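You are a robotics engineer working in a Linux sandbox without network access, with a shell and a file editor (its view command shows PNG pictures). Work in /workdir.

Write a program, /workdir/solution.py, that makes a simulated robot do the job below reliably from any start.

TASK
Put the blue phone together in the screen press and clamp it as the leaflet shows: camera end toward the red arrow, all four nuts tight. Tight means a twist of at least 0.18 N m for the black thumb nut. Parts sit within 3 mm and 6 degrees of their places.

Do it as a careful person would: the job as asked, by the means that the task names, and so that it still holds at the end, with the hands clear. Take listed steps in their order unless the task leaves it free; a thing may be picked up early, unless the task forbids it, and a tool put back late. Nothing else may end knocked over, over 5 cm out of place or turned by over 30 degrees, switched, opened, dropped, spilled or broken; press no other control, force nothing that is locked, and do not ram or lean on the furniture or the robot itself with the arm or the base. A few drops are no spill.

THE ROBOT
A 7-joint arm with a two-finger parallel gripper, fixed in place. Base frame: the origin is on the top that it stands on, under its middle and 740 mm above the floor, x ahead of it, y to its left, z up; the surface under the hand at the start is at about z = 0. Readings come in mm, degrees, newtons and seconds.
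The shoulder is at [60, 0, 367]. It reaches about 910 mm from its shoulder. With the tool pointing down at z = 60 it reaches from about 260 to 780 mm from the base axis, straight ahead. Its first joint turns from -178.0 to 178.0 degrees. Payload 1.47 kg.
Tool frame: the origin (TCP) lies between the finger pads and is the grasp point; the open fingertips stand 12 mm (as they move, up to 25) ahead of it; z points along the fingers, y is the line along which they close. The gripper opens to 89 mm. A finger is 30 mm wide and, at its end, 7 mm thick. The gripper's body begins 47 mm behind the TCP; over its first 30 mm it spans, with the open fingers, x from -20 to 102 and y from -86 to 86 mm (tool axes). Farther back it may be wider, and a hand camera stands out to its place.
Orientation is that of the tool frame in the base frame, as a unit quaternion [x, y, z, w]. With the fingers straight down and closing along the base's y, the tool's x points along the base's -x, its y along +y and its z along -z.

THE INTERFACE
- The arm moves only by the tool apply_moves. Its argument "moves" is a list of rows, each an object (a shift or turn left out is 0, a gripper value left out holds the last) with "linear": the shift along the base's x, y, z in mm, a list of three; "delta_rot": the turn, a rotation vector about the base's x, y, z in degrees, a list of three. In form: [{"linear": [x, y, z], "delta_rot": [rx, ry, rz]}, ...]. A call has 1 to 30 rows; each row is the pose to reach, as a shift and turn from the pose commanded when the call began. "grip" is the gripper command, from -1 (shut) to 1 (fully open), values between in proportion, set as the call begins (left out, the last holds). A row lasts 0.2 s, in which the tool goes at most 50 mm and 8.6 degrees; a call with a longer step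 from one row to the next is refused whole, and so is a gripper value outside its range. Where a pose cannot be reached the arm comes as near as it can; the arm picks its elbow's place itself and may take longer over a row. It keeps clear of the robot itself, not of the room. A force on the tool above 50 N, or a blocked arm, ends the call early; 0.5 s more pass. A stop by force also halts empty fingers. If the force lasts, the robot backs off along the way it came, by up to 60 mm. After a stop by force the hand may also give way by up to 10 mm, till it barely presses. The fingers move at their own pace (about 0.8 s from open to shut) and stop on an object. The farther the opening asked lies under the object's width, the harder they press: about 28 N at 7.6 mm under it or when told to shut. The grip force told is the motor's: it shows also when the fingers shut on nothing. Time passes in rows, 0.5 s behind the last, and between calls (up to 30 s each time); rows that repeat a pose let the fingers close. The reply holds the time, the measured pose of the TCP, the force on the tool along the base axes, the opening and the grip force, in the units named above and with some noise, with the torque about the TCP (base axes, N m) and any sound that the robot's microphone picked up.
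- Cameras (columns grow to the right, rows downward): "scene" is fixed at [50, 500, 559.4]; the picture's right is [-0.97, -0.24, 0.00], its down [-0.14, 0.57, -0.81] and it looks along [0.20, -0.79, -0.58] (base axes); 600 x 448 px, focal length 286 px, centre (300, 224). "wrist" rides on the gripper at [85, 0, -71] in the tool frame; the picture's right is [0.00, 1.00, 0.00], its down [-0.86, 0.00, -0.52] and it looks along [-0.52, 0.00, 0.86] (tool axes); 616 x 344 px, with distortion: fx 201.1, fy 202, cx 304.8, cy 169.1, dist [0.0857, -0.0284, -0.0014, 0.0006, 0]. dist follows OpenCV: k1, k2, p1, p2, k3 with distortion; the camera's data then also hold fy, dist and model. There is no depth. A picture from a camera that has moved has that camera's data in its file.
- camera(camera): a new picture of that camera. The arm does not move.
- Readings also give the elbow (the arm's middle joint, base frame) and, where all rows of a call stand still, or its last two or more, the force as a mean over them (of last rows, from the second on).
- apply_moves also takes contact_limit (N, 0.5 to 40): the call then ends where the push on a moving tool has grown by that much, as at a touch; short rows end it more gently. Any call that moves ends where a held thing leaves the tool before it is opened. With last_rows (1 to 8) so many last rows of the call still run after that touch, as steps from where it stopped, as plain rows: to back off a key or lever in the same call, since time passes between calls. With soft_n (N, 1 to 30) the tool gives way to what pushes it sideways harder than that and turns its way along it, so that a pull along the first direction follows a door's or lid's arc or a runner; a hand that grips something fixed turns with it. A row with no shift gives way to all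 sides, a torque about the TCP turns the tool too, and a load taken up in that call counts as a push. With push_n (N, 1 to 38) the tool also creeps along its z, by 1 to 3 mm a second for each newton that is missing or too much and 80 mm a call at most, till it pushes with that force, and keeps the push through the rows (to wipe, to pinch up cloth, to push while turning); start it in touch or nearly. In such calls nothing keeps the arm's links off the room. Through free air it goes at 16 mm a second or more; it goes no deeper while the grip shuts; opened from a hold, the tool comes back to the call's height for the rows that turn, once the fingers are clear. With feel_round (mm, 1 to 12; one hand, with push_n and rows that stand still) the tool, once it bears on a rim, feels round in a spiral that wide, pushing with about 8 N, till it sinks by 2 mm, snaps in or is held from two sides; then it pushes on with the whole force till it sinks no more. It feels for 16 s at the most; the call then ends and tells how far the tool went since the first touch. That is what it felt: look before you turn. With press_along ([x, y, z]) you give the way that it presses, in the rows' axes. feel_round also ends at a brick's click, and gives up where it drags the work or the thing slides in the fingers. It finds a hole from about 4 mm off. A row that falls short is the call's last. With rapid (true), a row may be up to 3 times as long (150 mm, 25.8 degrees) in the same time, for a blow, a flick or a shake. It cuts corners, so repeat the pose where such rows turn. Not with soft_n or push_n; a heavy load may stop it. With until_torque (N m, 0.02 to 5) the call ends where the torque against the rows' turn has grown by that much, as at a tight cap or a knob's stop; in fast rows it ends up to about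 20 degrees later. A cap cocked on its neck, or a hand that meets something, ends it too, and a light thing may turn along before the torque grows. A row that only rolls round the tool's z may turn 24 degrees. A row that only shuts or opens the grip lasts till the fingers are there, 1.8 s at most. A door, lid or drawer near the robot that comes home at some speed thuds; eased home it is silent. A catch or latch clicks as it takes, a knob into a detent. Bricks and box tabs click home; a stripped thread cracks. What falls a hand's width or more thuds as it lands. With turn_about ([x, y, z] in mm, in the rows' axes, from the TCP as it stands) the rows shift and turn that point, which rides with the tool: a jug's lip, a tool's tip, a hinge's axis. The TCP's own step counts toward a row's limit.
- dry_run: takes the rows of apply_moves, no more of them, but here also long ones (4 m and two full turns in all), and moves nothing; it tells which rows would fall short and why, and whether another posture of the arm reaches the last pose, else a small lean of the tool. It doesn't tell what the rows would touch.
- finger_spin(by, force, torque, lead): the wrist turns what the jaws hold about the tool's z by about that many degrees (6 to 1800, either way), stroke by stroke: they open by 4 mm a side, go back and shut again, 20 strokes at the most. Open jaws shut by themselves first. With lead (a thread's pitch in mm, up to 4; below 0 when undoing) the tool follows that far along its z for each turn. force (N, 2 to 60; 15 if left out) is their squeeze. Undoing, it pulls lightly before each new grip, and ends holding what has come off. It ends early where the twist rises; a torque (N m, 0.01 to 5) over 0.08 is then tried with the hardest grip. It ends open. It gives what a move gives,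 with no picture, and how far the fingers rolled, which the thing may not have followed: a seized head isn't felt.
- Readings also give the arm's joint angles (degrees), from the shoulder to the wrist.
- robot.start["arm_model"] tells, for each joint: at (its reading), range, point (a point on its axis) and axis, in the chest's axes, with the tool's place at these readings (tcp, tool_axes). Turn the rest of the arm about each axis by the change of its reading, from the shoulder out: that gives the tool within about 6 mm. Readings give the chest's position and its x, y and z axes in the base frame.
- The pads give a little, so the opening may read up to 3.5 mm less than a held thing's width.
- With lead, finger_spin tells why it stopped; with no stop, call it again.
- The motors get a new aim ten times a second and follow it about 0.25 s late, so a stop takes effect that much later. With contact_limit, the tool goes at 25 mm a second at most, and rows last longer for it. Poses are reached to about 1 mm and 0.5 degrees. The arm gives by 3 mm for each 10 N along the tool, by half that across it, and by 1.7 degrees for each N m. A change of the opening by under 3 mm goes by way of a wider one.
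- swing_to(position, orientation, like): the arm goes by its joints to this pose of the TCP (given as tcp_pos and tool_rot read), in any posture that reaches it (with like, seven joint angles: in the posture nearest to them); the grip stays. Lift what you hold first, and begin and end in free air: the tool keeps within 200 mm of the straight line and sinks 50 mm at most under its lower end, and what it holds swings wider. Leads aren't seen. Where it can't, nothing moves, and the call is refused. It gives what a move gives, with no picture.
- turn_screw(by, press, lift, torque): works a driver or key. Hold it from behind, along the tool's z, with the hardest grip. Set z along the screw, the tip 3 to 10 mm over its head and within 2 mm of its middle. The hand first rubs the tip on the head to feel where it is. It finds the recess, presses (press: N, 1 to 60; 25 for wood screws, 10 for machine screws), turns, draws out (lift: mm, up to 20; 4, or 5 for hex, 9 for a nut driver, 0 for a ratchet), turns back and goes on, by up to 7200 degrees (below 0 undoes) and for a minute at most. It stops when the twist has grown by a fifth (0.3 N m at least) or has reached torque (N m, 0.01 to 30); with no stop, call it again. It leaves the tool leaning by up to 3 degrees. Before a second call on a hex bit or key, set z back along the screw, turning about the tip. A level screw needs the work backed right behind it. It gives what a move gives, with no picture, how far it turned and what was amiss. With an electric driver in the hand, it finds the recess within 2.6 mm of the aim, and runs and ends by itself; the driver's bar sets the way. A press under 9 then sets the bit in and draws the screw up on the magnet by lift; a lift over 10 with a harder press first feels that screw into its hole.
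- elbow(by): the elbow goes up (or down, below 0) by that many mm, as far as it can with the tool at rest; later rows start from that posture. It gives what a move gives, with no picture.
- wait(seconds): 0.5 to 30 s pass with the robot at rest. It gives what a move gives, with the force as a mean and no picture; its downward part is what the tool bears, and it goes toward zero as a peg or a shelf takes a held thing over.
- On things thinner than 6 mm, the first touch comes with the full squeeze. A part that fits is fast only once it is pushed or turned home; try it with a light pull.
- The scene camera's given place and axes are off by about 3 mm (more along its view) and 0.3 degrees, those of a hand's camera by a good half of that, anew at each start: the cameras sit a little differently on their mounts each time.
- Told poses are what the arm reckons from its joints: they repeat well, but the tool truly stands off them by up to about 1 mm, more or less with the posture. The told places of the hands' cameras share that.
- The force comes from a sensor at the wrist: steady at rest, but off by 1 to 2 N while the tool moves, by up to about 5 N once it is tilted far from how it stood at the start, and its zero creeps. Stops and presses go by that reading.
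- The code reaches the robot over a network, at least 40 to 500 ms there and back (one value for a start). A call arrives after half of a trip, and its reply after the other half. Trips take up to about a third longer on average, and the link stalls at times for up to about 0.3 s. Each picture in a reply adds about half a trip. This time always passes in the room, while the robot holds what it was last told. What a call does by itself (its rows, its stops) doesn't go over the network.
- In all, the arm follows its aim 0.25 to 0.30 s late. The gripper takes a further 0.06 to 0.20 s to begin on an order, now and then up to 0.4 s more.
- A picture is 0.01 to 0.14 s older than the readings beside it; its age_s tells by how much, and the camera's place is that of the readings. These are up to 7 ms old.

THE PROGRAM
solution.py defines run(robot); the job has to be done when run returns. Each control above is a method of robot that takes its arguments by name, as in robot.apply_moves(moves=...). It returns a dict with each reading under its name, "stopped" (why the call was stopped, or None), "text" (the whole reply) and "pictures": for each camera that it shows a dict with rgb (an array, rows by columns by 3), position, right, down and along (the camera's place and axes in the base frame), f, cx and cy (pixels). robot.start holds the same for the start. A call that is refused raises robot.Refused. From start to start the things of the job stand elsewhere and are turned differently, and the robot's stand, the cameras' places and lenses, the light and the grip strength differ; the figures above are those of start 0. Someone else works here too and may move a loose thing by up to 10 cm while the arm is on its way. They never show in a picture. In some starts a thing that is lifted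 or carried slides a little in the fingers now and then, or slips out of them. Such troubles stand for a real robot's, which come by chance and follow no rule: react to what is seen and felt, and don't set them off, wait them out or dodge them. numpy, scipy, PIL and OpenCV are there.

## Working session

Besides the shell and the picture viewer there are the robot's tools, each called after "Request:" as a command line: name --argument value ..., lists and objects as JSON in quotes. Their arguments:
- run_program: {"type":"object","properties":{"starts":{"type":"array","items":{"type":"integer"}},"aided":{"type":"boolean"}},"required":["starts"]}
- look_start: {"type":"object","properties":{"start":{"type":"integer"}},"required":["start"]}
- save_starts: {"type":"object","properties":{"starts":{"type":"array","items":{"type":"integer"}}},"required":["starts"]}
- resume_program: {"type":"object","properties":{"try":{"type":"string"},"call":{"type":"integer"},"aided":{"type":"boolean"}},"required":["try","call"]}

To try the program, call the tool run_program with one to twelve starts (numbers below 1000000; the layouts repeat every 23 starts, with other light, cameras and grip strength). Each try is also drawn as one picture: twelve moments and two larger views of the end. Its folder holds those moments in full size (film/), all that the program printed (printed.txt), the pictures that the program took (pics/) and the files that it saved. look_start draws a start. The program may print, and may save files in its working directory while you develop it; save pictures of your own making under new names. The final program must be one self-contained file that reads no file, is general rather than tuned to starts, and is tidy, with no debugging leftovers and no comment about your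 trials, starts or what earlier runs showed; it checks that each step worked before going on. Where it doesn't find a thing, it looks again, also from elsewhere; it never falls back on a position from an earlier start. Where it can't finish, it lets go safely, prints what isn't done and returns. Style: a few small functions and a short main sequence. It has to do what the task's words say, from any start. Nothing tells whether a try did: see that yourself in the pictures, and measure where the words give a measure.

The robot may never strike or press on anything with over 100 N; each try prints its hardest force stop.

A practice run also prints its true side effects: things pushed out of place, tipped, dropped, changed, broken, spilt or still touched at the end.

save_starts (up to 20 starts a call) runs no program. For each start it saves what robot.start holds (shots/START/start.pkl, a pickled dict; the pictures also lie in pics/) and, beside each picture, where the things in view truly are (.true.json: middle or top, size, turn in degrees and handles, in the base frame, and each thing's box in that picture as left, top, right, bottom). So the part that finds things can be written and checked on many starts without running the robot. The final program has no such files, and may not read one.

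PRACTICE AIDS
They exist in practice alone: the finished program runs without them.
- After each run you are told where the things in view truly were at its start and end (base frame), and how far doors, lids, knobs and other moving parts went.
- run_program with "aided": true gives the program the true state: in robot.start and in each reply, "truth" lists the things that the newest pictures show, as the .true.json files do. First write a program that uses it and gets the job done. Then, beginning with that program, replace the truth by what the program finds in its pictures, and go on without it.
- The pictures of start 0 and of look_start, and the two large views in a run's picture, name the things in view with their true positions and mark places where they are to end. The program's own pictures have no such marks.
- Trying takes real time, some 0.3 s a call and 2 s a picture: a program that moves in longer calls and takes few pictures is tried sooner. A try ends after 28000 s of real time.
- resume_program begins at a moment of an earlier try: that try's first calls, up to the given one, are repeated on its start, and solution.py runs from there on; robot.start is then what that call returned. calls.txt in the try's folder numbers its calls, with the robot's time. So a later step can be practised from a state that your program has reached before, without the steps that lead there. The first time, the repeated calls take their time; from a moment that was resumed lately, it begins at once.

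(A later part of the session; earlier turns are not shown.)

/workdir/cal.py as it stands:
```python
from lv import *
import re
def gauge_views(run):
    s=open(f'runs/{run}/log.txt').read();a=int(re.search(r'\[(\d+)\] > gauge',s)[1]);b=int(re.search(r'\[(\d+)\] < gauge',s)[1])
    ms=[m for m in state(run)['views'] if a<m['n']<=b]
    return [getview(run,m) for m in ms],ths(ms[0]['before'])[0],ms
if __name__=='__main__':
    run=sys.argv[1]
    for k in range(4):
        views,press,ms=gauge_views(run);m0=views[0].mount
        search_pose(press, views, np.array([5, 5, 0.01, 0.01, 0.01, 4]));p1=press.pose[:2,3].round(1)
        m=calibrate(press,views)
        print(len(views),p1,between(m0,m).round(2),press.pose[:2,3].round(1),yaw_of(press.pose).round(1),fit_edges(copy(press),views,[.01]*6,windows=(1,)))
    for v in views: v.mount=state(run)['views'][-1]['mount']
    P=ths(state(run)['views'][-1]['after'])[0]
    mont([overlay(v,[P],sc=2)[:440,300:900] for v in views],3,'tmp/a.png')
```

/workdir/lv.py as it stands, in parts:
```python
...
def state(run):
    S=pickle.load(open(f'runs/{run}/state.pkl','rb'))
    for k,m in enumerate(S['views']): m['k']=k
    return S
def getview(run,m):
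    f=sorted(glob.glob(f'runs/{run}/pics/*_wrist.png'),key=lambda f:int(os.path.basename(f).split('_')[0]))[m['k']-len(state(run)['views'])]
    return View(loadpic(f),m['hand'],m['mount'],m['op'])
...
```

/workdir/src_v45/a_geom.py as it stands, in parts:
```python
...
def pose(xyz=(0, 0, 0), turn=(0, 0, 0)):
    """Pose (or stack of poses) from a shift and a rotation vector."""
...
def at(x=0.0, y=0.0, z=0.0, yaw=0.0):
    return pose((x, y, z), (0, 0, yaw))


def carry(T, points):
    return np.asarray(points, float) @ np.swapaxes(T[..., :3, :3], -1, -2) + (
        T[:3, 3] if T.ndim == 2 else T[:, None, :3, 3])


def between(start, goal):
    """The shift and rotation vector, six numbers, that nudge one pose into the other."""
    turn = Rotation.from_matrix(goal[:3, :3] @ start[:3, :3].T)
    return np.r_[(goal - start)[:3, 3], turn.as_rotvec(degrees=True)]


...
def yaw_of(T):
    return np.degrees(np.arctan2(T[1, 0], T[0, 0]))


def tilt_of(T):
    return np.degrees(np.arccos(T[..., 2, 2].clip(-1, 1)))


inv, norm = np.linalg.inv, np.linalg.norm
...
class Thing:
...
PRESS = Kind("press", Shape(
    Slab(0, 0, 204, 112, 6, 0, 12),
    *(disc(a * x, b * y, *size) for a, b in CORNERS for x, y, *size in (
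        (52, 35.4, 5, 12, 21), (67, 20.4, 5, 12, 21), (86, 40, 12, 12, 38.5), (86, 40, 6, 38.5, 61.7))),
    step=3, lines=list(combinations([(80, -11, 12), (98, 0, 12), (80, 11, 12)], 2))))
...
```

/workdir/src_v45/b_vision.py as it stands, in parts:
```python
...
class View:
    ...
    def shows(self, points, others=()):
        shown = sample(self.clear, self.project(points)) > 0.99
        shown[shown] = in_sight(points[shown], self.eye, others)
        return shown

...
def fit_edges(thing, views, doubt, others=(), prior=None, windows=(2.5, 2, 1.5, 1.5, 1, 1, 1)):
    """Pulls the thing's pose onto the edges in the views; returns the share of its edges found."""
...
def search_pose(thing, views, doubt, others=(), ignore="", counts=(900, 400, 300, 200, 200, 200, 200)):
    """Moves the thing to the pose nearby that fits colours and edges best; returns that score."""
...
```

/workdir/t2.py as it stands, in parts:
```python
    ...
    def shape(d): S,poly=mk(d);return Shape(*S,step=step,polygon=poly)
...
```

View /workdir/tmp/a.png

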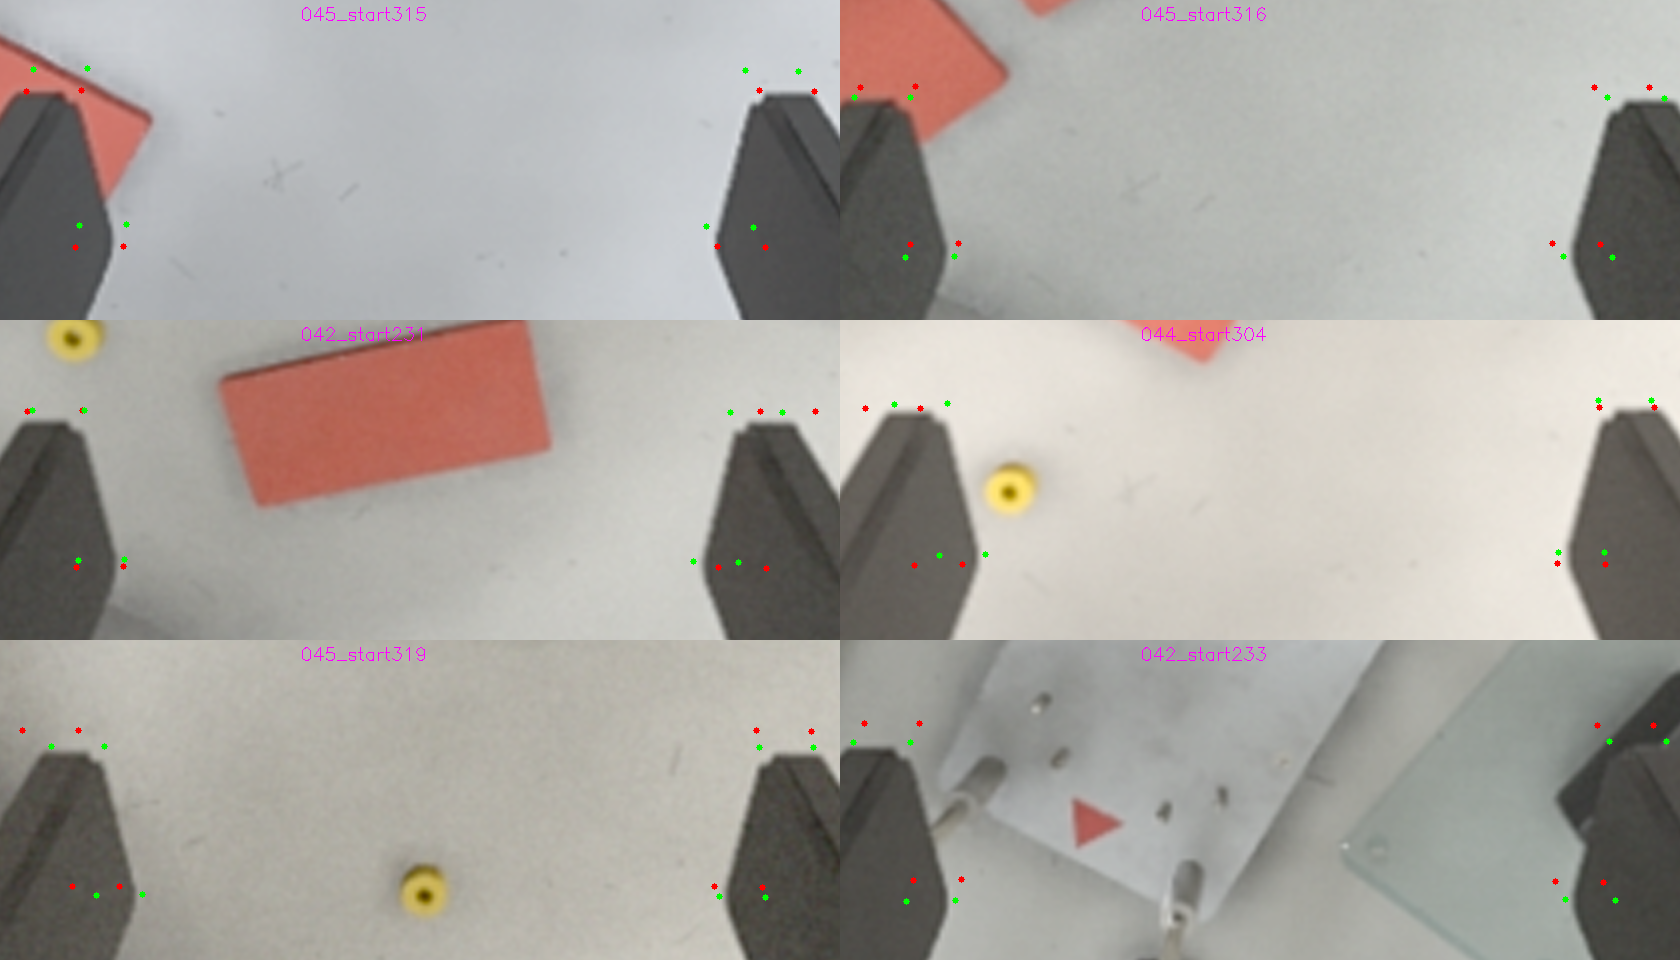

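```bash
cd /workdir && head -28 runs/045_start315/log.txt | cut -c1-230 | grep -v look; grep -c swing_to runs/04[245]*/log.txt | sed 's/runs.0..\_start//; s/.log.txt//' | tr '\n' ' '; cat > t1.py <<'E'
from cal import *
for run in ('045_start315','045_start322','045_start321'):
  S=state(run);m0=S['views'][0 if '315' in run else -1]['mount']
  true=Thing(PRESS,at(491.5,-152.1,0,-45))
  for m in S['views']:
    if m['n']>40: break
    v=getview(run,m)
    if v.shows(carry(true.pose,PRESS.shape.rim)).mean()<.5 or norm(v.eye-true.pose[:3,3])>580: continue
    v.mount=m0;p=copy(true);search_pose(p,[v],np.array([4,4,3,.01,.01,1]));e=fit_edges(p,[v],[4,4,4,.05,.05,2])
    d=between(true.pose,p.pose)
    print(run,m['n'],d[[0,1,2,5]].round(1),round(e,2),'hand',v.hand[:3,3].round(),round(yaw_of(v.hand)),round(tilt_of(v.hand)))
E
python3 t1.py
```

```text
[1]     apply_moves 1 {'grip': 1} 0.8 [393.7, 99.4, 371.5] F [0.0, 0.1, 0.1] op 88.8 0.0 j57 -24 -140 M 0.0 el 626.0 
[2]     apply_moves 21 {} 5.7 [393.9, 99.7, 372.0] F [0.1, 0.0, 0.3] op 88.8 0.0 j57 -8 -14 M 0.0 el 651.0 
[3]     apply_moves 28 {} 12.0 [166.0, -396.1, 330.0] F [-0.2, 0.4, -0.1] op 88.8 0.0 j57 -43 31 M 0.0 el 619.0 
[4]     elbow 0 {'by': 200} 13.2 [165.6, -395.7, 330.2] F [-0.6, 0.4, 0.0] op 88.8 0.0 j57 -23 17 M 0.01 el 644.1 
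[6]     apply_moves 10 {} 16.1 [383.0, -252.1, 330.2] F [0.0, -0.2, 0.3] op 88.8 0.1 j57 -13 9 M 0.01 el 649.0 
[8]     apply_moves 10 {} 19.0 [470.0, 1.0, 330.3] F [0.5, -0.2, 0.1] op 88.8 0.1 j57 -2 2 M 0.01 el 651.0 
[10]     apply_moves 10 {} 21.9 [383.0, 252.5, 329.7] F [0.6, -0.1, 0.0] op 88.8 0.0 j57 7 -5 M 0.03 el 651.3 
[12]     apply_moves 10 {} 24.8 [165.4, 395.7, 330.4] F [0.6, 0.4, -0.2] op 88.8 0.1 j57 17 -13 M 0.03 el 646.9 
[14]     apply_moves 7 {} 27.6 [128.5, 455.0, 369.5] F [0.6, 0.8, -1.2] op 88.8 0.0 j57 30 -26 M 0.05 el 657.8 
[16]     apply_moves 10 {} 30.4 [398.0, 310.8, 369.9] F [0.8, 0.4, -0.7] op 88.8 0.1 j57 40 -36 M 0.03 el 657.0 
[18]     apply_moves 11 {} 33.5 [519.1, 15.9, 369.4] F [0.3, 0.4, -0.3] op 88.8 0.1 j57 51 -47 M -0.05 el 654.1 
[20]     apply_moves 11 {} 36.7 [484.3, -150.6, 329.7] F [0.2, 0.0, 0.1] op 88.8 0.0 j57 140 -144 M 0.0 el 627.0 
[21]     elbow 0 {'by': 200} 38.0 [484.2, -150.3, 329.8] F [0.1, 0.1, 0.0] op 88.8 0.2 j57 159 -161 M 0.0 el 644.9 
[22] bench press(491.6,-152.2,0.0 y-44.9 t0.0)s0.00 ['(-609.4,236.3,2.3 y0.1 t59.4)', '(-0.7,246.8,2.5 y-0.0 t59.5)']
[22] > gauge_press   
[22] > untwist   
[24]     apply_moves 17 {} 43.9 [418.3, -126.9, 349.7] F [0.0, 0.2, -0.4] op 88.8 0.1 j57 164 -83 M 0.0 el 637.9 
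[25]     swing_to 0 {'position': [418.18173513847, -126.90880431709583, 350.0], 'orientation': [-0.6421706314313105, 0.7665617262341708, 4.6938368219077354e-17, -3.9321610414439457e-17], 'like': [-19.5099490341185, -15, 0, 130, 0,
[26]     elbow 0 {'by': 200} 50.0 [418.5, -127.5, 350.2] F [0.1, 0.0, -0.3] op 88.8 0.1 j57 14 68 M 0.0 el 654.0 
231:2 233:0 234:2 238:0 241:0 242:1 243:1 244:0 245:0 246:2 247:0 248:0 300:3 301:1 302:0 303:1 304:0 305:0 306:1 307:1 308:0 309:1 310:0 311:0 312:2 313:1 314:0 315:1 316:0 317:1 318:1 319:1 320:1 321:1 322:2 325:0 045_start315 7 [-2.9  1.6 -4.8 -0. ] 0.75 hand [ 383. -252.  330.] -38 156
045_start315 9 [-2.1 -0.1 -2.5  0.2] 0.8 hand [470.   1. 330.] 0 156
045_start315 22 [ 1.3 -0.6  0.1  0. ] 0.86 hand [ 484. -150.  330.] -20 160
045_start315 30 [-0.6  1.9 -4.   0.2] 0.83 hand [ 612. -116.   94.] -128 167
045_start315 33 [-0.6  2.4 -4.4  0.2] 0.79 hand [440. -77. 142.] -114 166
045_start315 36 [-0.1  2.9 -3.5  0.1] 0.69 hand [ 508. -165.  192.] -93 166
045_start322 6 [ 0.3  0.5 -1.8  0. ] 0.7 hand [ 383. -252.  330.] -38 156
045_start322 8 [ 0.3  0.1 -0.1  0.1] 0.76 hand [470.   0. 330.] 0 156
045_start322 22 [ 1.5  0.2 -1.3  0. ] 0.82 hand [ 483. -152.  330.] -20 160
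045_start322 30 [0.4 0.3 0.1 0.1] 0.77 hand [ 612. -118.   95.] -128 167
045_start322 33 [ 0.3  0.3 -0.   0.2] 0.66 hand [441. -80. 143.] -114 166
045_start322 36 [ 0.1  0.5 -0.5 -0.1] 0.64 hand [ 509. -168.  193.] -93 165
045_start321 7 [-1.3  0.6 -2.4 -0.1] 0.7 hand [ 383. -252.  330.] -38 156
045_start321 9 [-1.  -0.4 -0.6  0.2] 0.78 hand [470.   0. 330.] 0 156
045_start321 24 [ 0.6 -1.1 -1.  -0.2] 0.83 hand [ 484. -151.  330.] -20 160
045_start321 32 [-0.8 -0.2  0.  -0. ] 0.72 hand [ 611. -117.   94.] -128 167
045_start321 35 [-1.  -0.2 -0.3 -0.1] 0.68 hand [440. -78. 142.] -114 166
045_start321 38 [-1.3  0.1 -0.8 -0.2] 0.66 hand [ 507. -166.  193.] -93 165
```

```bash
cd /workdir && ls && wc -l src/*.py && cat build.sh
```

```text
__pycache__
ba.py
base_probe.py
bench1.py
bench2.py
bench3.py
bench4.py
bench5.py
bt.py
build.sh
cal.py
dev.py
dr.py
e1.py
e2.py
ed.py
exp_common.py
fs.sh
gr.py
hv.py
lf.py
lg.sh
lv.py
mkres.py
mont.py
mt.py
mv.py
off.py
ph.py
pics
press.pkl
runs
shots
solution.py
src
src_v19
src_v20
src_v23
src_v24
src_v30
src_v36
src_v39
src_v42
src_v44
src_v45
st.py
start0
sv.py
t1.py
t10.py
t11.py
t12.py
t13.py
t14.py
t15.py
t16.py
t17.py
t18.py
t19.py
t2.py
t20.py
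t21.py
t22.py
t23.py
t24.py
t25.py
t26.py
t27.py
t28.py
t29.py
t3.py
t30.py
t4.py
t5.py
t6.py
t7.py
t8.py
t9.py
tmp
top.py
tr.py
tw.py
tz.py
undef.py
vf.py
x1.py
x_find.py
x_hard.py
x_post.py
x_state.py
x_survey.py
x_t.py
  327 src/a_geom.py
  408 src/b_vision.py
  157 src/c_arm.py
  235 src/d_plan.py
  122 src/e_survey.py
  222 src/f_grasp.py
  408 src/g_handle.py
   81 src/z_hooks.py
 1960 total
#!/bin/bash
# build.sh [final | extra files]
cd /workdir
if [ "$1" = final ]; then cat src/[a-y]_*.py > solution.py; else cat src/[a-y]_*.py "$@" src/z_hooks.py > solution.py; fi
python3 -m py_compile solution.py && wc -l solution.py
```

```bash
cd /workdir && cat src/e_survey.py
```

```text
# ---------------------------------------------------------------- looking round

def sweep(arm, radius, height, lean, azimuths):
    """Views from an arc high over the bench."""
    for azimuth in np.clip(azimuths, -90, 90):
        goal = from_polar([radius, azimuth, height, 0, lean, 0])
        arm.follow([*arc(arm.aim, goal, 38), goal])
        arm.lift_elbow()
        yield arm.look()


def find_press(arm):
    """Looks for the press from high up, then at what stands behind it; returns the bench."""
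    views = [View(arm.robot.start["pictures"]["wrist"], arm.hand, arm.mount, arm.opening)]
    arm.move(nudge(arm.aim, [0, 0, max(0, 330 - arm.aim[2, 3]), 0, 0, 0]), grip=1)
    arm.unwind()
    for radius, azimuths in ((410, (-75, -38, 0, 38, 75)), (370, (90, 55, 20, -20, -55, -90))):
        views += sweep(arm, radius, 330, -24, azimuths)
        score, place = max((found for view in views for found in spot_press(view)),
                           key=lambda found: found[0], default=(0, None))
        if score > 0.35:
            press, (radius, azimuth, *_) = Thing(PRESS, place, placed=True), to_polar(place @ DOWN)
            views += sweep(arm, 460, 370, -58, [to_polar(place @ at(x, 250) @ DOWN)[1] for x in (-750, -400, 0)])
            views += sweep(arm, np.clip(radius, 310, 450), 330, -20, [azimuth])
            search_pose(press, views[-1:], np.array([6, 6, 0.01, 0.01, 0.01, 4]))
            fit_edges(press, views, [8, 8, 0.01, 0.01, 0.01, 3], windows=(4, 3, 2, 2))
            return Bench(press, list(spot_leaflets(press, views)))
    raise Setback("the press is not to be seen")


def gauge_press(arm, bench):
    """Looks at the press from all sides, which also shows how the camera sits on the hand."""
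    views = []
    for roll, distance, (a, b) in zip(range(-120, 121, 30), cycle((170, 220, 270)), cycle(CORNERS)):
        with suppress(Setback):
            views.append(look_at(arm, bench, carry(bench.press.pose, (65 * a, 45 * b, 12)), distance, roll))
    if len(views) < 4:
        raise Setback("the press cannot be seen from close by")
    search_pose(bench.press, views, np.array([5, 5, 0.01, 0.01, 0.01, 4]))
    arm.mount = calibrate(bench.press, views)


def share_in_picture(thing, view, others):
    points = thing.kind.shape.spots[thing.kind.shape.slabs[0].colour][0]
    return view.shows(carry(thing.pose, points), others).mean()


def same_patch(thing, other):
    """Whether the thing claims a patch of colour that belongs to the other."""
    if apart(thing, other) > thing.kind.shape.size + other.kind.shape.size:
        return False
    colour = thing.kind.shape.slabs[0].colour
    points, sign = thing.kind.shape.spots[colour]
    points = other.local(carry(thing.pose, points[sign > 0]))
    stacked = other.placed and points[:, 2].mean() > other.kind.shape.colours.get(colour, 0) + 3
    claimed = max((other.kind.shape.pattern(c, points) > 0).mean() for c in (colour, thing.kind.shape.tint))
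    return claimed > 0.25 and not stacked


def take_stock(bench, view, middle, half, kinds=PARTS):
    """Brings the list of loose parts up to date round a place; a known part may show less clearly."""
    for kind in kinds:
        known = [thing for thing in bench.loose(kind) if abs(thing.pose[:2, 3] - middle[:2]).max() < half
                 and share_in_picture(thing, view, bench.screens) > 0.93 and not bench.astray(thing)]
        bench.things = [thing for thing in bench.things if thing not in known]
        for thing in [*known, *spot(kind, [view], middle, half, bench.screens)]:
            share, before = share_in_picture(thing, view, bench.screens), thing.sureness
            if share > 0.6 and all(other.distance(thing.pose[:3, 3] + UP) > 0 for other in bench.fixed):
                now = share * measure(thing, [view], bench.besides(*bench.rivals(thing), *bench.loose(kind)))
                thing.sureness = max(now, (now + before) / 2) if now > FAINT else now
                bench.admit(thing)


def lookouts(bench):
    """Places that cover the bench round the press, in the order of a sweep."""
    steps = np.arange(-2, 3) * 155
    places = np.array([(x, y, 0) for row, x in enumerate(steps) for y in steps[::(-1) ** row]])
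    return carry(bench.press.pose, places + RANDOM.uniform(-15, 15, places.shape) * (1 - UP))


def survey(arm, bench):
    """Looks over the whole bench and notes the parts and the clutter on it."""
    views = []
    for place in lookouts(bench):
        with suppress(Setback):
            views.append(look_at(arm, bench, place, 280))
            take_stock(bench, views[-1], place, 150)
            views[-1].keep_only("bare")
    bench.map_clutter(views)


def search_near(arm, bench, kind, place, guesses=()):
    """Looks round a place for a part that is not on the list, at a guessed pose or lying anyhow, and notes it."""
    views = look_round(arm, bench, place * (1 - UP), 250)
    for thing in (Thing(kind, guess) for guess in guesses if views):
        if measure(thing, views, bench.besides()) > 0.62:
            return bench.things.append(thing)
    known = [thing for thing in bench.things
             if thing.kind.shape.tint == kind.shape.tint and (thing.kind.shape.small or not thing.placed)]
    specks = spot_specks(kind, views, place, known, bench.fixed) if views else ()
    for speck in islice((speck for speck in specks if bench.read(bench.heights, speck[None]) < max(3, speck[2] - 3)), 2):
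        close_views = look_round(arm, bench, speck, 130 + 1.2 * kind.shape.size) or views
        thing = find_attitude(kind, speck, close_views, bench.besides())
        if tilt_of(thing.pose) < 12:
            thing.tumbled = False
            measure(thing, close_views, bench.besides())
        if thing.sureness > SURE:
            return bench.things.append(thing)
    for view in views:
        take_stock(bench, view, place * (1 - UP), 160, [kind])


def search(arm, bench, kind):
    """Goes over the bench again, from the press outward, until a part of this kind turns up."""
    places = sorted(lookouts(bench)[::2], key=lambda place: norm(bench.press.local(place)))
    for place in places + list(lookouts(bench)[1::2]):
        search_near(arm, bench, kind, place)
        if bench.loose(kind):
            return
    raise Setback(f"no {kind.name} is to be seen")
```

```bash
cd /workdir && cat src/c_arm.py
```

```text
# ---------------------------------------------------------------- the arm

class Setback(Exception):
    """A step did not work out; it may be tried again after a fresh look."""


class Blocked(Setback):
    """The arm was stopped on its way."""


class Lost(Setback):
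    """A part is not where it was thought to be."""

    def __init__(self, thing, what):
        super().__init__(f"the {thing.kind.name} {what}")
        self.thing = thing


def to_polar(hand):
    """Radius and azimuth about the first joint, height, roll of the wrist, and two angles of lean."""
    x, y, _ = hand[:3, 3] - SHOULDER
    azimuth = np.degrees(np.arctan2(y, x))
    turn = Rotation.from_matrix((at(yaw=-azimuth) @ hand @ DOWN)[:3, :3])
    return np.r_[np.hypot(x, y), azimuth, hand[2, 3], turn.as_euler("zyx", degrees=True)]


def from_polar(polar):
    polar = np.asarray(polar, float)
    turn = Rotation.from_euler("zyx", polar[..., 3:], degrees=True).as_rotvec(degrees=True)
    return pose(SHOULDER * [1, 1, 0], polar[..., 1:2] * UP) @ pose(polar[..., :3] * [1, 0, 1], turn) @ DOWN


def line(start, goal, step):
    """Poses along the straight way, at most one step apart."""
    change = between(start, goal)
    count = int(max(norm(change[:3]) / step, norm(change[3:]) / 7)) + 1
    return nudge(start, np.linspace(0, 1, count + 1)[1:, None] * change)


def arc(start, goal, step):
    """Poses along the way round the first joint, which keeps the wrist within its range."""
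    a, b = to_polar(start), to_polar(goal)
    change = b - a
    length = norm(change[:3] * [1, np.radians(max(a[0], b[0])), 1])
    turn = abs(change[1] + change[3]) + norm(change[4:]) + 0.7 * abs(change[1])
    return from_polar(np.linspace(a, b, int(max(length, 5 * turn) / step) + 2)[1:])


def wrist_of(hands):
    """Where the arm's wrist lies for these poses of the hand."""
    axis = hands[..., :3, 2]
    flange = hands[..., :3, 3] - 247 * axis
    back = np.cross(axis, np.cross(SHOULDER - flange, axis))
    return flange + 76 * back / norm(back, axis=-1, keepdims=True)


def stretch(hands):
    return norm(wrist_of(hands) - SHOULDER, axis=-1)


def wrist_roll(hands):
    """About how far the last joint stands from the middle of its range; a sideways lean adds to it."""
    out, camera_side, axis = (v[:, 0] + 1j * v[:, 1] for v in (wrist_of(hands) - SHOULDER, hands[..., 0], hands[..., 2]))
    roll = np.angle(camera_side / out, deg=True)
    return np.maximum(abs(roll), abs(roll + 100 * (axis * abs(out) / out).imag))


def in_reach(hands):
    """Whether the arm is long enough, its last joint within range, and the hand clear of its column."""
    corners = carry(hands, [(0, 0, -247), (0, 30, -70), (0, -30, -70), (70, 0, -83)]) - SHOULDER
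    return ((stretch(hands) > 112) & (stretch(hands) < 644) & (wrist_roll(hands) < 160)
            & (norm(corners[..., :2], axis=2) > 125).all(1))


class Arm:
    """The robot's controls in terms of poses."""

    def __init__(self, robot):
        self.robot = robot
        self.load = self.hold = None    # the part held, and its pose in the hand
        self.note(robot.start)
        self.mount = inv(self.hand) @ camera_pose(robot.start["pictures"]["wrist"])

    def note(self, reply, way=()):
        """Takes in the readings after a move along that way."""
        self.hand = pose(reply["tcp_pos"], Rotation.from_quat(reply["tool_rot"]).as_rotvec(degrees=True))
        self.opening, self.force, self.stopped = reply["opening"], np.array(reply["wrist_force"]), reply["stopped"]
        self.elbow, self.joints, self.twist = np.array(reply["elbow"]), reply["joint angles"], reply["moment"][2]
        self.arrived = not (len(way) == 0 or self.stopped or "commanded pose" in reply["text"]
                            or norm(between(way[-1], self.hand)) > 4)
        self.aim = way[-1] if self.arrived else self.hand
        if norm(self.force) < 3:    # a free hand that stays off its aim shows that the robot has shifted it
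            error = between(self.aim, self.hand)
            self.aim = nudge(self.aim, ramp(norm(error), 1.3, 2.5) * error)
        if self.load:
            self.load.pose = self.hand @ self.hold
            if reply["finger_force"] < 3 or "left" in (self.stopped or ""):
                thing, self.load = self.load, None
                if len(way):    # a slip shows some rows after it began
                    thing.pose = way[max(0, unlike(np.array(way), self.hand).argmin() - 3)] @ self.hold
                self.set_fingers(self.opening)
                raise Lost(thing, "slipped out of the fingers")

    def rows(self, poses):
        """The rows that lead through the poses, to the tenth that the robot takes; and the way they give."""
        changes = np.array([between(self.aim, goal) for goal in poses])
        for last, turn in zip(changes[:, 3:], changes[1:, 3:]):
            if norm(turn - last) > 180:     # the way goes on beyond half a turn
                turn *= 1 - 360 / norm(turn)
        changes = changes.round(1)
        return [{"linear": change[:3], "delta_rot": change[3:]} for change in changes.tolist()], nudge(self.aim, changes)

    def can_follow(self, poses):
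        return self.robot.dry_run(moves=self.rows(poses)[0])["text"].startswith("every row is in reach")

    def follow(self, poses, **options):
        """Goes through the poses; returns whether it got to the end."""
        for k in range(0, len(poses), 30):
            rows, way = self.rows(poses[k:k + 30])
            self.note(self.robot.apply_moves(moves=rows, **options), way)
            if not self.arrived:
                return False
        return True

    def move(self, goal, step=20, **options):
        return self.follow(line(self.aim, goal, step), **options)

    def settle(self, goal, within=(0.35, 0.35, 0.35)):
        """Goes to a pose nearby, and again until the hand reads close to it along each of its axes."""
        aim = goal
        for k in range(6):
            error = carry(inv(goal), self.hand[:3, 3])
            if (abs(error) < within).all():
                return
            if k > 1:
                aim = aim @ pose(-0.4 * error.clip(-1, 1))
            self.follow([aim @ at(z=-1.5), aim])

    def lift_elbow(self):
        """Brings the elbow back up when it has wandered to one side."""
        sideways = np.cross(UP, wrist_of(self.hand) - SHOULDER)
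        if abs((self.elbow - SHOULDER) @ sideways) > 70 * norm(sideways):
            with suppress(self.robot.Refused):
                self.note(self.robot.elbow(by=200), [self.aim])

    def unwind(self):
        """Turns the last joint back to the middle of its range."""
        self.move(nudge(self.aim, [0, 0, 0, 0, 0, self.joints[6]]))

    def set_fingers(self, opening):
        self.follow([self.aim] * 3, grip=float(np.clip(opening / 44.5 - 1, -1, 1)))

    def look(self):
        picture = self.robot.camera(camera="wrist")["pictures"]["wrist"]
        return View(picture, self.hand, self.mount, self.opening)
```

```bash
cd /workdir && cat src/g_handle.py
```

```text
# ---------------------------------------------------------------- handling parts


def look_down_on(arm, bench, thing):
    roll = np.clip(to_polar(arm.hand)[3], -60, 60) + RANDOM.uniform(-25, 25)
    return look_at(arm, bench, thing.pose[:3, 3], 130 + 1.2 * thing.kind.shape.size, roll)


def inspect(arm, bench, thing):
    """Looks down on where a part was last seen; returns the view, and the part as it lies now."""
    view, found, count = look_down_on(arm, bench, thing), thing, len(bench.loose(thing.kind))
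    was_there = thing.sureness > 0.62 or bench.astray(thing)
    if not bench.astray(thing):
        take_stock(bench, view, thing.pose[:3, 3] * (1 - UP), 125)
        found = min(bench.loose(thing.kind), key=lambda other: apart(thing, other), default=None)
    if found and apart(thing, found) < 20:
        if measure(found, [view], bench.besides(found)) > SURE:
            bench.unmap(found)
            return view, found
        bench.things.remove(found)
    if len(bench.loose(thing.kind)) < count and was_there:
        raise Lost(thing, "is gone")
    raise Setback(f"the {thing.kind.name} is not where it seemed to be")


def choose(arm, bench, seat):
    """The loose part to use for a seat: one that has gone astray, else the surest and handiest."""
    def effort(thing):
        grasp = plan_grasp(bench, thing, seat, bench.besides(thing))
        doubt = ramp(thing.sureness, 0.75, 0.5)
        return min(grasp.cost if grasp else 15, 15) + 40 * doubt - 100 * bench.astray(thing)

    return min(bench.loose(seat.kind), key=effort)


def close_in(arm, bench, thing, seat, views):
    """Brings the open hand to just short of a part, measuring it again there; returns the grasp."""
    others, last = bench.besides(thing), None
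    for _ in range(6):
        grasp = plan_grasp(bench, thing, seat, others, last)
        if not grasp:
            break
        if last and unlike(grasp.hand, last.hand) < 9:
            return grasp
        with bench.trying(grasp):
            arm.set_fingers(grasp.opening)
            if travel(arm, bench, [grasp.hand @ STAND_OFF], then=inv(STAND_OFF)) is None:
                bench.failed_grasps.append(grasp.hand)
                continue
            views, last, now = views[-1:] + [arm.look()], grasp, copy(thing)
            if min(measure(now, views, others), refine(now, views[-1:], STILL, others).sureness) < FAINT:
                raise Setback(f"the {thing.kind.name} has moved")
        thing.pose = now.pose
    raise Setback(f"no way to take the {thing.kind.name}")


def pick(arm, bench, thing, grasp):
    """Goes in, feeling for the ground if the part is thin, closes the fingers and lifts."""
    if abs(arm.opening - grasp.opening) > 2:
        arm.set_fingers(grasp.opening)
    unloaded = arm.force
    if not arm.follow([grasp.hand @ STAND_OFF, *line(grasp.hand @ STAND_OFF, grasp.hand, 3.5)], contact_limit=4):
        if norm(arm.force - unloaded) < 1.5:
            arm.move(grasp.hand, step=1.5, contact_limit=4)
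    low = (carry(thing.pose, thing.kind.shape.rim)[:, 2].max() < 6.5
           or carry(grasp.hand, finger_corners(grasp.width))[:, 2].min() < 0.5)
    if arm.arrived and (low or by_shield(thing, grasp.width)):
        swing = tip_depth(grasp.width) - tip_depth(arm.opening)
        arm.move(at(z=-swing - 3.5) @ grasp.hand, step=0.6, contact_limit=2)
        arm.move(at(z=swing - (2.5 if low else 0.5)) @ arm.hand)    # the tips scrape along as they shut
    elif arm.arrived:
        arm.settle(grasp.hand, (1 if thing.kind.period else 0.3, 1, 0.5))
    if (arm.hand - grasp.hand)[2, 3] < 2.5:
        shallow = grip_depth(thing, grasp.hand[None], grasp.width)[0] < 1.6
        arm.set_fingers(grasp.width - (3.2 if shallow else 10))     # a hard squeeze would press a thin edge out
        if -4 < arm.opening - grasp.width < 2:
            arm.load, arm.hold = thing, inv(grasp.hand) @ thing.pose
            arm.hold[[0, 2], 3] -= carry(inv(grasp.hand), arm.hand[:3, 3])[[0, 2]]
            if any(arm.move(lifted, step=5, contact_limit=12) for lifted in [at(z=14) @ arm.aim] * 2):
                return
        arm.load = None
        arm.set_fingers(grasp.opening)
    bench.failed_grasps.append(grasp.hand)
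    arm.move(grasp.hand @ STAND_OFF)
    raise Setback(f"the fingers missed the {thing.kind.name}")


def check_hold(arm):
    """Measures how the part sits in the fingers now; returns the view."""
    view = arm.look()
    from_hand = copy(view)
    from_hand.hand = at()
    turn = 0.4 if arm.load.kind.period else 0.01
    same, slid = Thing(arm.load.kind, arm.hold), Thing(arm.load.kind, arm.hold)
    same.sureness = fit_edges(same, [from_hand], [1, 0.2, 0.15, 0.1, 0.1, turn])
    search_pose(slid, [from_hand], np.array([3.5, 0.3, 3, 0.5, 6, turn]), ignore="pale")
    slid.sureness = fit_edges(slid, [from_hand], [3, 0.2, 3, 0.5, 4, turn])
    before, after = (from_hand.project(slid.kind.shape.rim, hold) for hold in (arm.hold, slid.pose))
    has_slid = slid.sureness > same.sureness + 0.1 and np.median(norm(after - before, axis=1)) > 3
    trust = 0.4 if same.kind.shape.small else 1     # the fingers hide much of a small part
    arm.hold = slid.pose if has_slid else nudge(arm.hold, trust * between(arm.hold, same.pose))
    arm.load.pose = arm.hand @ arm.hold
    if has_slid:
        raise Setback(f"the {slid.kind.name} has slid in the fingers")
    return view


def release(arm, bench):
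    """Opens the fingers as far as there is room, and draws the hand back."""
    thing, arm.load = arm.load, None
    gaps = [gap for gap in (12, 7) if room(arm.hand[None], hand_balls(arm.opening + gap), bench.besides(thing))[0] > 0]
    arm.set_fingers(arm.opening + max(gaps, default=4.5))
    arm.move(arm.aim @ STAND_OFF, step=12)


def put_aside(arm, bench):
    """Lays the held part on a free patch of the bench."""
    above = travel(arm, bench, at(z=22) @ free_places(arm, bench), lower=22)
    if above is None:
        raise Setback(f"no place to put the {arm.load.kind.name} down")
    arm.move(at(z=-26) @ above, step=2.5, contact_limit=3)
    thing = arm.load
    release(arm, bench)
    if thing.tumbled:
        raise Lost(thing, "may have toppled")


def slide_leaflet(arm, bench, leaflet, shift):
    """Pushes a leaflet sideways by its edge with the shut fingers, and looks where it stands then."""
    way = np.sign(shift)
    push = [*leaflet.pose[:3, 0] * (shift + 22 * way), 0, 0, 0]
    starts = np.array([leaflet.pose @ pose((-247 * way, y, 0), (lean, slant, 0)) @ DOWN @ at(z=-8, yaw=roll)
                       for slant, y, lean, roll in product((0, -20, 20), (0, -50), (-25, -5, -40), (0, 180))])
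    good = True
    for hands in (starts, pose(push[:3]) @ starts):
        good &= in_reach(hands) & (strain(hands) < 0.5) & bench.clears(hands, hand_balls(0), 40)
        good &= room(hands, hand_balls(0), bench.besides(leaflet)) > 10
    good &= room(starts, hand_balls(0), [leaflet]) > 12
    arm.set_fingers(0)
    start = travel(arm, bench, starts[good][:6])
    if start is None:
        raise Setback("the leaflet's edge is out of reach")
    arm.move(nudge(start, push), step=4, contact_limit=10)
    gone = between(start, arm.hand)[:3] - 22 * way * leaflet.pose[:3, 0]
    arm.move(nudge(start, [*gone, 0, 0, 0]), step=10)
    arm.move(arm.aim @ at(z=-60))
    leaflet.pose = pose(gone) @ leaflet.pose
    nearby = nudge(leaflet.pose, RANDOM.normal(size=(6000, 6)) * [12, 12, 0, 0, 0, 3])
    leaflet.pose = fit_leaflet(nearby, look_round(arm, bench, carry(leaflet.pose, (0, -150, 0)), 380) or [arm.look()])


def make_room(arm, bench, thing):
    """Slides a leaflet aside if it keeps the hand from the part; returns whether it had to."""
    leaflet = min(bench.homes, key=lambda other: apart(thing, other))
    shift = leaflet_shift(bench, thing, leaflet) if apart(thing, leaflet) < 400 else 0
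    with suppress(Setback):
        if abs(shift) > 10:
            slide_leaflet(arm, bench, leaflet, shift)
    return abs(shift) > 10


def put_leaflets_back(arm, bench):
    for (leaflet, home), _ in product(bench.homes.items(), range(3)):
        with suppress(Setback):
            if abs(leaflet.local(home)[0]) > 12:
                slide_leaflet(arm, bench, leaflet, leaflet.local(home)[0])
    if any(norm(leaflet.local(home)) > 40 for leaflet, home in bench.homes.items()):
        print("Not done: put the leaflet back.")


def push_level(arm, bench, thing):
    """Pushes a screen that leans with a long edge on the bench up onto its rest; returns whether it did."""
    slope = thing.pose[2, 1]
    low_edge = carry(thing.pose, (0, -28.5 * np.sign(slope), 0))
    if thing.kind is not SCREEN or abs(slope) < 0.1 or low_edge[2] > 2.5:
        return False
    uphill = at(*low_edge[:2], yaw=yaw_of(thing.pose) + 90 * np.sign(slope))
    starts = np.array([uphill @ at(-14, 0, tip_depth(0) + 4, roll) @ DOWN for roll in (90, -90)])
    arm.set_fingers(0)
    start = travel(arm, bench, starts[np.argsort(wrist_roll(starts))], lower=4)
    if start is None:
        return False
    arm.move(at(z=-6.5) @ start, step=0.6, contact_limit=2)
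    arm.move(pose(29 * uphill[:3, 0]) @ arm.hand, step=2, contact_limit=6)
    arm.move(start, step=6)
    arm.move(start @ STAND_OFF)
    return True


def aim_at_seat(arm, bench, seat):
    """From a picture of the held part over its seat: the pose of the hand that seats it."""
    view, known = check_hold(arm), seat.base(bench)
    base = copy(known)
    fit_edges(base, [view], [0.3, 0.3, 0.1, 0.02, 0.02, 0.05], bench.besides(known), windows=(2, 1.5, 1, 1))
    hands = seat.hands(base, arm.hold, arm.opening)
    return hands[unlike(hands, arm.hand).argmin()]


def insert(arm, bench, seat):
    """Carries the held part over its seat and lowers it in, feeling for the way if it catches."""
    kind = seat.kind
    hands = seat_hands(bench, seat, arm.hold, arm.opening)[:3]
    clear = kind.mouth + 9 - (hands @ arm.hold)[:, 2, 3].min(initial=kind.mouth)
    if travel_anyhow(arm, bench, at(z=clear) @ hands, lower=clear) is None:
        raise Setback(f"the {kind.name} does not get to its place as it is held")
    for _ in range(3):
        goal = aim_at_seat(arm, bench, seat)
        arm.move(at(z=clear - 3) @ goal, contact_limit=6)
        if seat.holder is BODY:
            arm.move(goal, step=2, contact_limit=3)
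            return arm.settle(goal, (0.2, 0.4, 0.5))
        arm.move(at(z=-2) @ goal, step=2, contact_limit=4)
        if kind is NUT:
            arm.move(at(z=-0.7) @ arm.aim)
            spin_tight(arm, arm.hold, most=1)   # one stroke, for the thread to catch
            return tighten(arm, bench, seat)
        if (arm.hand - goal)[2, 3] > 1.5:
            arm.follow([arm.aim] * 3, push_n=8, feel_round=3)
        if (arm.hand - goal)[2, 3] < 2.2:
            return None
        arm.move(at(z=clear + (goal - arm.hand)[2, 3]) @ arm.hand, step=6)
    raise Setback(f"the {kind.name} does not go in")


def press_home(arm, bench, thing, seat):
    """Feels with shut fingers whether a part is down in the phone body, and slides it in if it is not."""
    place = seat.poses(seat.base(bench))[0]
    hands = place @ pose((seat.kind.shape.height + tip_depth(0)) * UP, np.outer([90, -90, 0, 180], UP)) @ DOWN
    aside = (thing.pose - place)[:3, 3] * (1 - UP)
    hands = pose(aside + 14 * UP) @ hands[np.argsort(wrist_roll(hands) + [0, 0, 99, 99])]
    arm.set_fingers(0)
    above = travel_anyhow(arm, bench, hands, lower=14)
    if above is None:
        return False
    goal = pose(-aside - 14 * UP) @ above
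    for _ in range(4):
        empty = arm.move(at(z=-17.7) @ above, step=1.2, contact_limit=2.5)
        down = (arm.hand - goal)[2, 3] < 1.5
        if not down:
            arm.move(pose((goal - arm.aim)[:3, 3] * (1 - UP)) @ arm.aim, step=1, push_n=5)
            above = at(z=14) @ goal
        if (arm.hand - goal)[2, 3] > 1.5:
            arm.follow([arm.aim] * 3, push_n=5, feel_round=3)
        arm.follow([at(z=8) @ arm.aim, above])
        if down:
            return not empty
    return False


def stroke_round(arm, hold):
    """Poses of the hand three degrees apart, clockwise round the nut, over half a turn or as far as it gets."""
    ways = []
    for sense in (UP, -UP):
        hands = arm.aim @ hold @ pose(turn=np.outer(np.arange(3, 181, 3), sense)) @ inv(hold)
        hands = hands[np.cumsum(~in_reach(hands) | (stretch(hands) < min(125, stretch(arm.aim) - 1))) == 0]
        while len(hands) and not arm.can_follow(hands[::-3][::-1]):
            hands = hands[:-max(3, len(hands) // 5)]
        ways.append(hands[:-2])
    hands = np.array([*ways[0][::-1], arm.aim, *ways[1]])
    return hands[max(0, min(len(ways[0]) - 30, len(hands) - 60)):][:60]


def screw(arm, hands, post):
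    """Grips the nut, follows a stroke, in small steps once it resists, and lets go; returns the greatest twist."""
    idle, twist = arm.twist, 0
    arm.set_fingers(0)
    while len(hands) and twist < 1.45 * TIGHT and arm.opening > 22 and arm.arrived:
        step, hands = np.split(hands, [1 if twist > 0.6 * TIGHT else 11])
        arm.follow(step[::-2][::-1])
        twist = max(twist, arm.twist - idle + np.cross((arm.hand - post)[:3, 3], arm.force)[2] / 1000)
    if arm.opening < 22 or "force" in (arm.stopped or ""):
        raise Setback("the fingers find no hold on the nut")
    arm.set_fingers(38)
    return twist - max(arm.twist - idle, 0)


def spin_tight(arm, hold, most=3000):
    """Turns the nut between the fingers by so many degrees at most; returns the twist if it came tight, else 0."""
    arm.load, hands, post = None, stroke_round(arm, hold), arm.aim @ hold
    try:
        for turned in range(0, most, max(3 * len(hands), 60)):
            if turned:
                arm.follow(hands[:unlike(hands, arm.aim).argmin() + 1:2][::-1])
            twist = screw(arm, hands[unlike(hands, arm.aim).argmin():], post)
            if twist > 1.2 * TIGHT:
                return twist
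        return 0
    finally:
        arm.set_fingers(38)
        arm.move(arm.aim @ STAND_OFF, step=12)
        arm.lift_elbow()


def tighten(arm, bench, seat):
    """Puts the fingers round a nut that is on its post and turns it; returns the twist if it came tight, else 0."""
    arm.set_fingers(38)
    for pitch in (0, LEAN, -LEAN):
        hold = inv(at(z=3 + abs(pitch) / 8) @ DOWN @ pose(turn=(0, pitch, 0)) @ at(z=-tip_depth(26)))
        above = travel_anyhow(arm, bench, seat_hands(bench, seat, hold, 26)[:3] @ STAND_OFF, then=inv(STAND_OFF))
        if above is not None:
            return spin_tight(arm, hold) if arm.move(above @ inv(STAND_OFF), step=4, contact_limit=4) else 0
    return 0


def misfit(arm, bench, thing, seat, allowed=2.6):
    """Looks at a part from two sides; returns its offset from the seat, 1 being as much as is allowed."""
    views, base = [arm.look(), look_down_on(arm, bench, thing)], seat.base(bench)
    if measure(thing, views, bench.besides(thing, bench.press)) < FAINT:
        return np.inf
    off = min((between(place, thing.pose) for place in seat.poses(base)), key=norm)
    return max(norm(off[:3]) / allowed, norm(off[3:5]) / 5, abs(off[5]) / 5 * bool(thing.kind.period))


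def is_seated(arm, bench, thing, seat):
    """Whether the part is in its seat; one that is nearly there is helped in."""
    if seat.holder is BODY:
        return misfit(arm, bench, thing, seat, allowed=6) < 2.5 and press_home(arm, bench, thing, seat)
    off = misfit(arm, bench, thing, seat)
    if seat.kind is NUT and 1 < off < 2.2:
        return tighten(arm, bench, seat) and misfit(arm, bench, thing, seat) < 1
    return off < 1


def bring(arm, bench, thing, seat):
    """Takes a part to its seat, or else one step nearer: to a handier place, or clear of its neighbour."""
    view, thing = inspect(arm, bench, thing)
    if make_room(arm, bench, thing) or push_level(arm, bench, thing):
        view, thing = inspect(arm, bench, thing)
    blocker = in_the_way(bench, thing)
    if blocker:
        view, thing = inspect(arm, bench, blocker)
    grasp = close_in(arm, bench, thing, None if blocker else seat, [view])
    pick(arm, bench, thing, grasp)
    if not grasp.direct:
        return put_aside(arm, bench)
    insert(arm, bench, seat)
    if arm.load:
        release(arm, bench)
    thing.pose[2, 3] = seat.level(bench)


def fill(arm, bench, seat):
    """Gets a part into a seat, going by what is seen after each step and each setback."""
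    reason = "it does not sit right"
    for _ in range(20):
        if not bench.loose(seat.kind):
            search(arm, bench, seat.kind)
        try:
            if arm.load:
                put_aside(arm, bench)
            thing = choose(arm, bench, seat)
            if bench.on_press(thing) and not thing.tumbled and is_seated(arm, bench, thing, seat):
                thing.placed, thing.pose[2, 3] = True, seat.level(bench)
                return
            bring(arm, bench, thing, seat)
        except Lost as lost:
            reason, bench.things = lost, [thing for thing in bench.things if thing is not lost.thing]
            dropped_in = [at(z=lift) @ seat.poses(seat.base(bench))[0] for lift in (0, 4)
                          if lost.thing.kind is seat.kind and not seat.kind.shape.small]
            search_near(arm, bench, lost.thing.kind, lost.thing.pose[:3, 3], dropped_in)
        except (Setback, arm.robot.Refused) as setback:
            reason = setback
    raise Setback(reason)


def check_nut(arm, bench, seat):
    """Tries a nut once more, now that the others bear on the plate too."""
    for _ in range(3):
        with suppress(Setback, arm.robot.Refused):
            twist = tighten(arm, bench, seat)
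            if twist:
                return print(f"A nut is tight at {twist:.2f} N m.")
    raise Setback("a nut does not come tight")


def withdraw(arm, bench):
    """Lays down what is still held, and takes the hand away from the work."""
    for _ in range(3):
        with suppress(Setback, arm.robot.Refused):
            if arm.load:
                put_aside(arm, bench)
    with suppress(Setback, arm.robot.Refused):
        if arm.load:
            arm.move(at(z=-arm.aim[2, 3]) @ arm.aim, step=4, contact_limit=3)
            release(arm, bench)
        put_leaflets_back(arm, bench)
        look_at(arm, bench, bench.press.pose[:3, 3], 320)


def run(robot):
    arm, bench = Arm(robot), None
    steps = [(fill, seat, f"fit a {seat.kind.name}") for seat in SEATS]
    steps += [(check_nut, seat, "try a nut for tightness") for seat in SEATS if seat.kind is NUT]
    try:
        bench = find_press(arm)
        gauge_press(arm, bench)
        survey(arm, bench)
        while steps:
            action, seat, _ = steps[0]
            action(arm, bench, seat)
            steps.pop(0)
        print("The phone is assembled and clamped.")
    except (Setback, robot.Refused) as setback:
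        print(f"Stopped: {setback}. Not done: {', '.join(name for _, _, name in steps)}.")
    if bench:
        withdraw(arm, bench)
```

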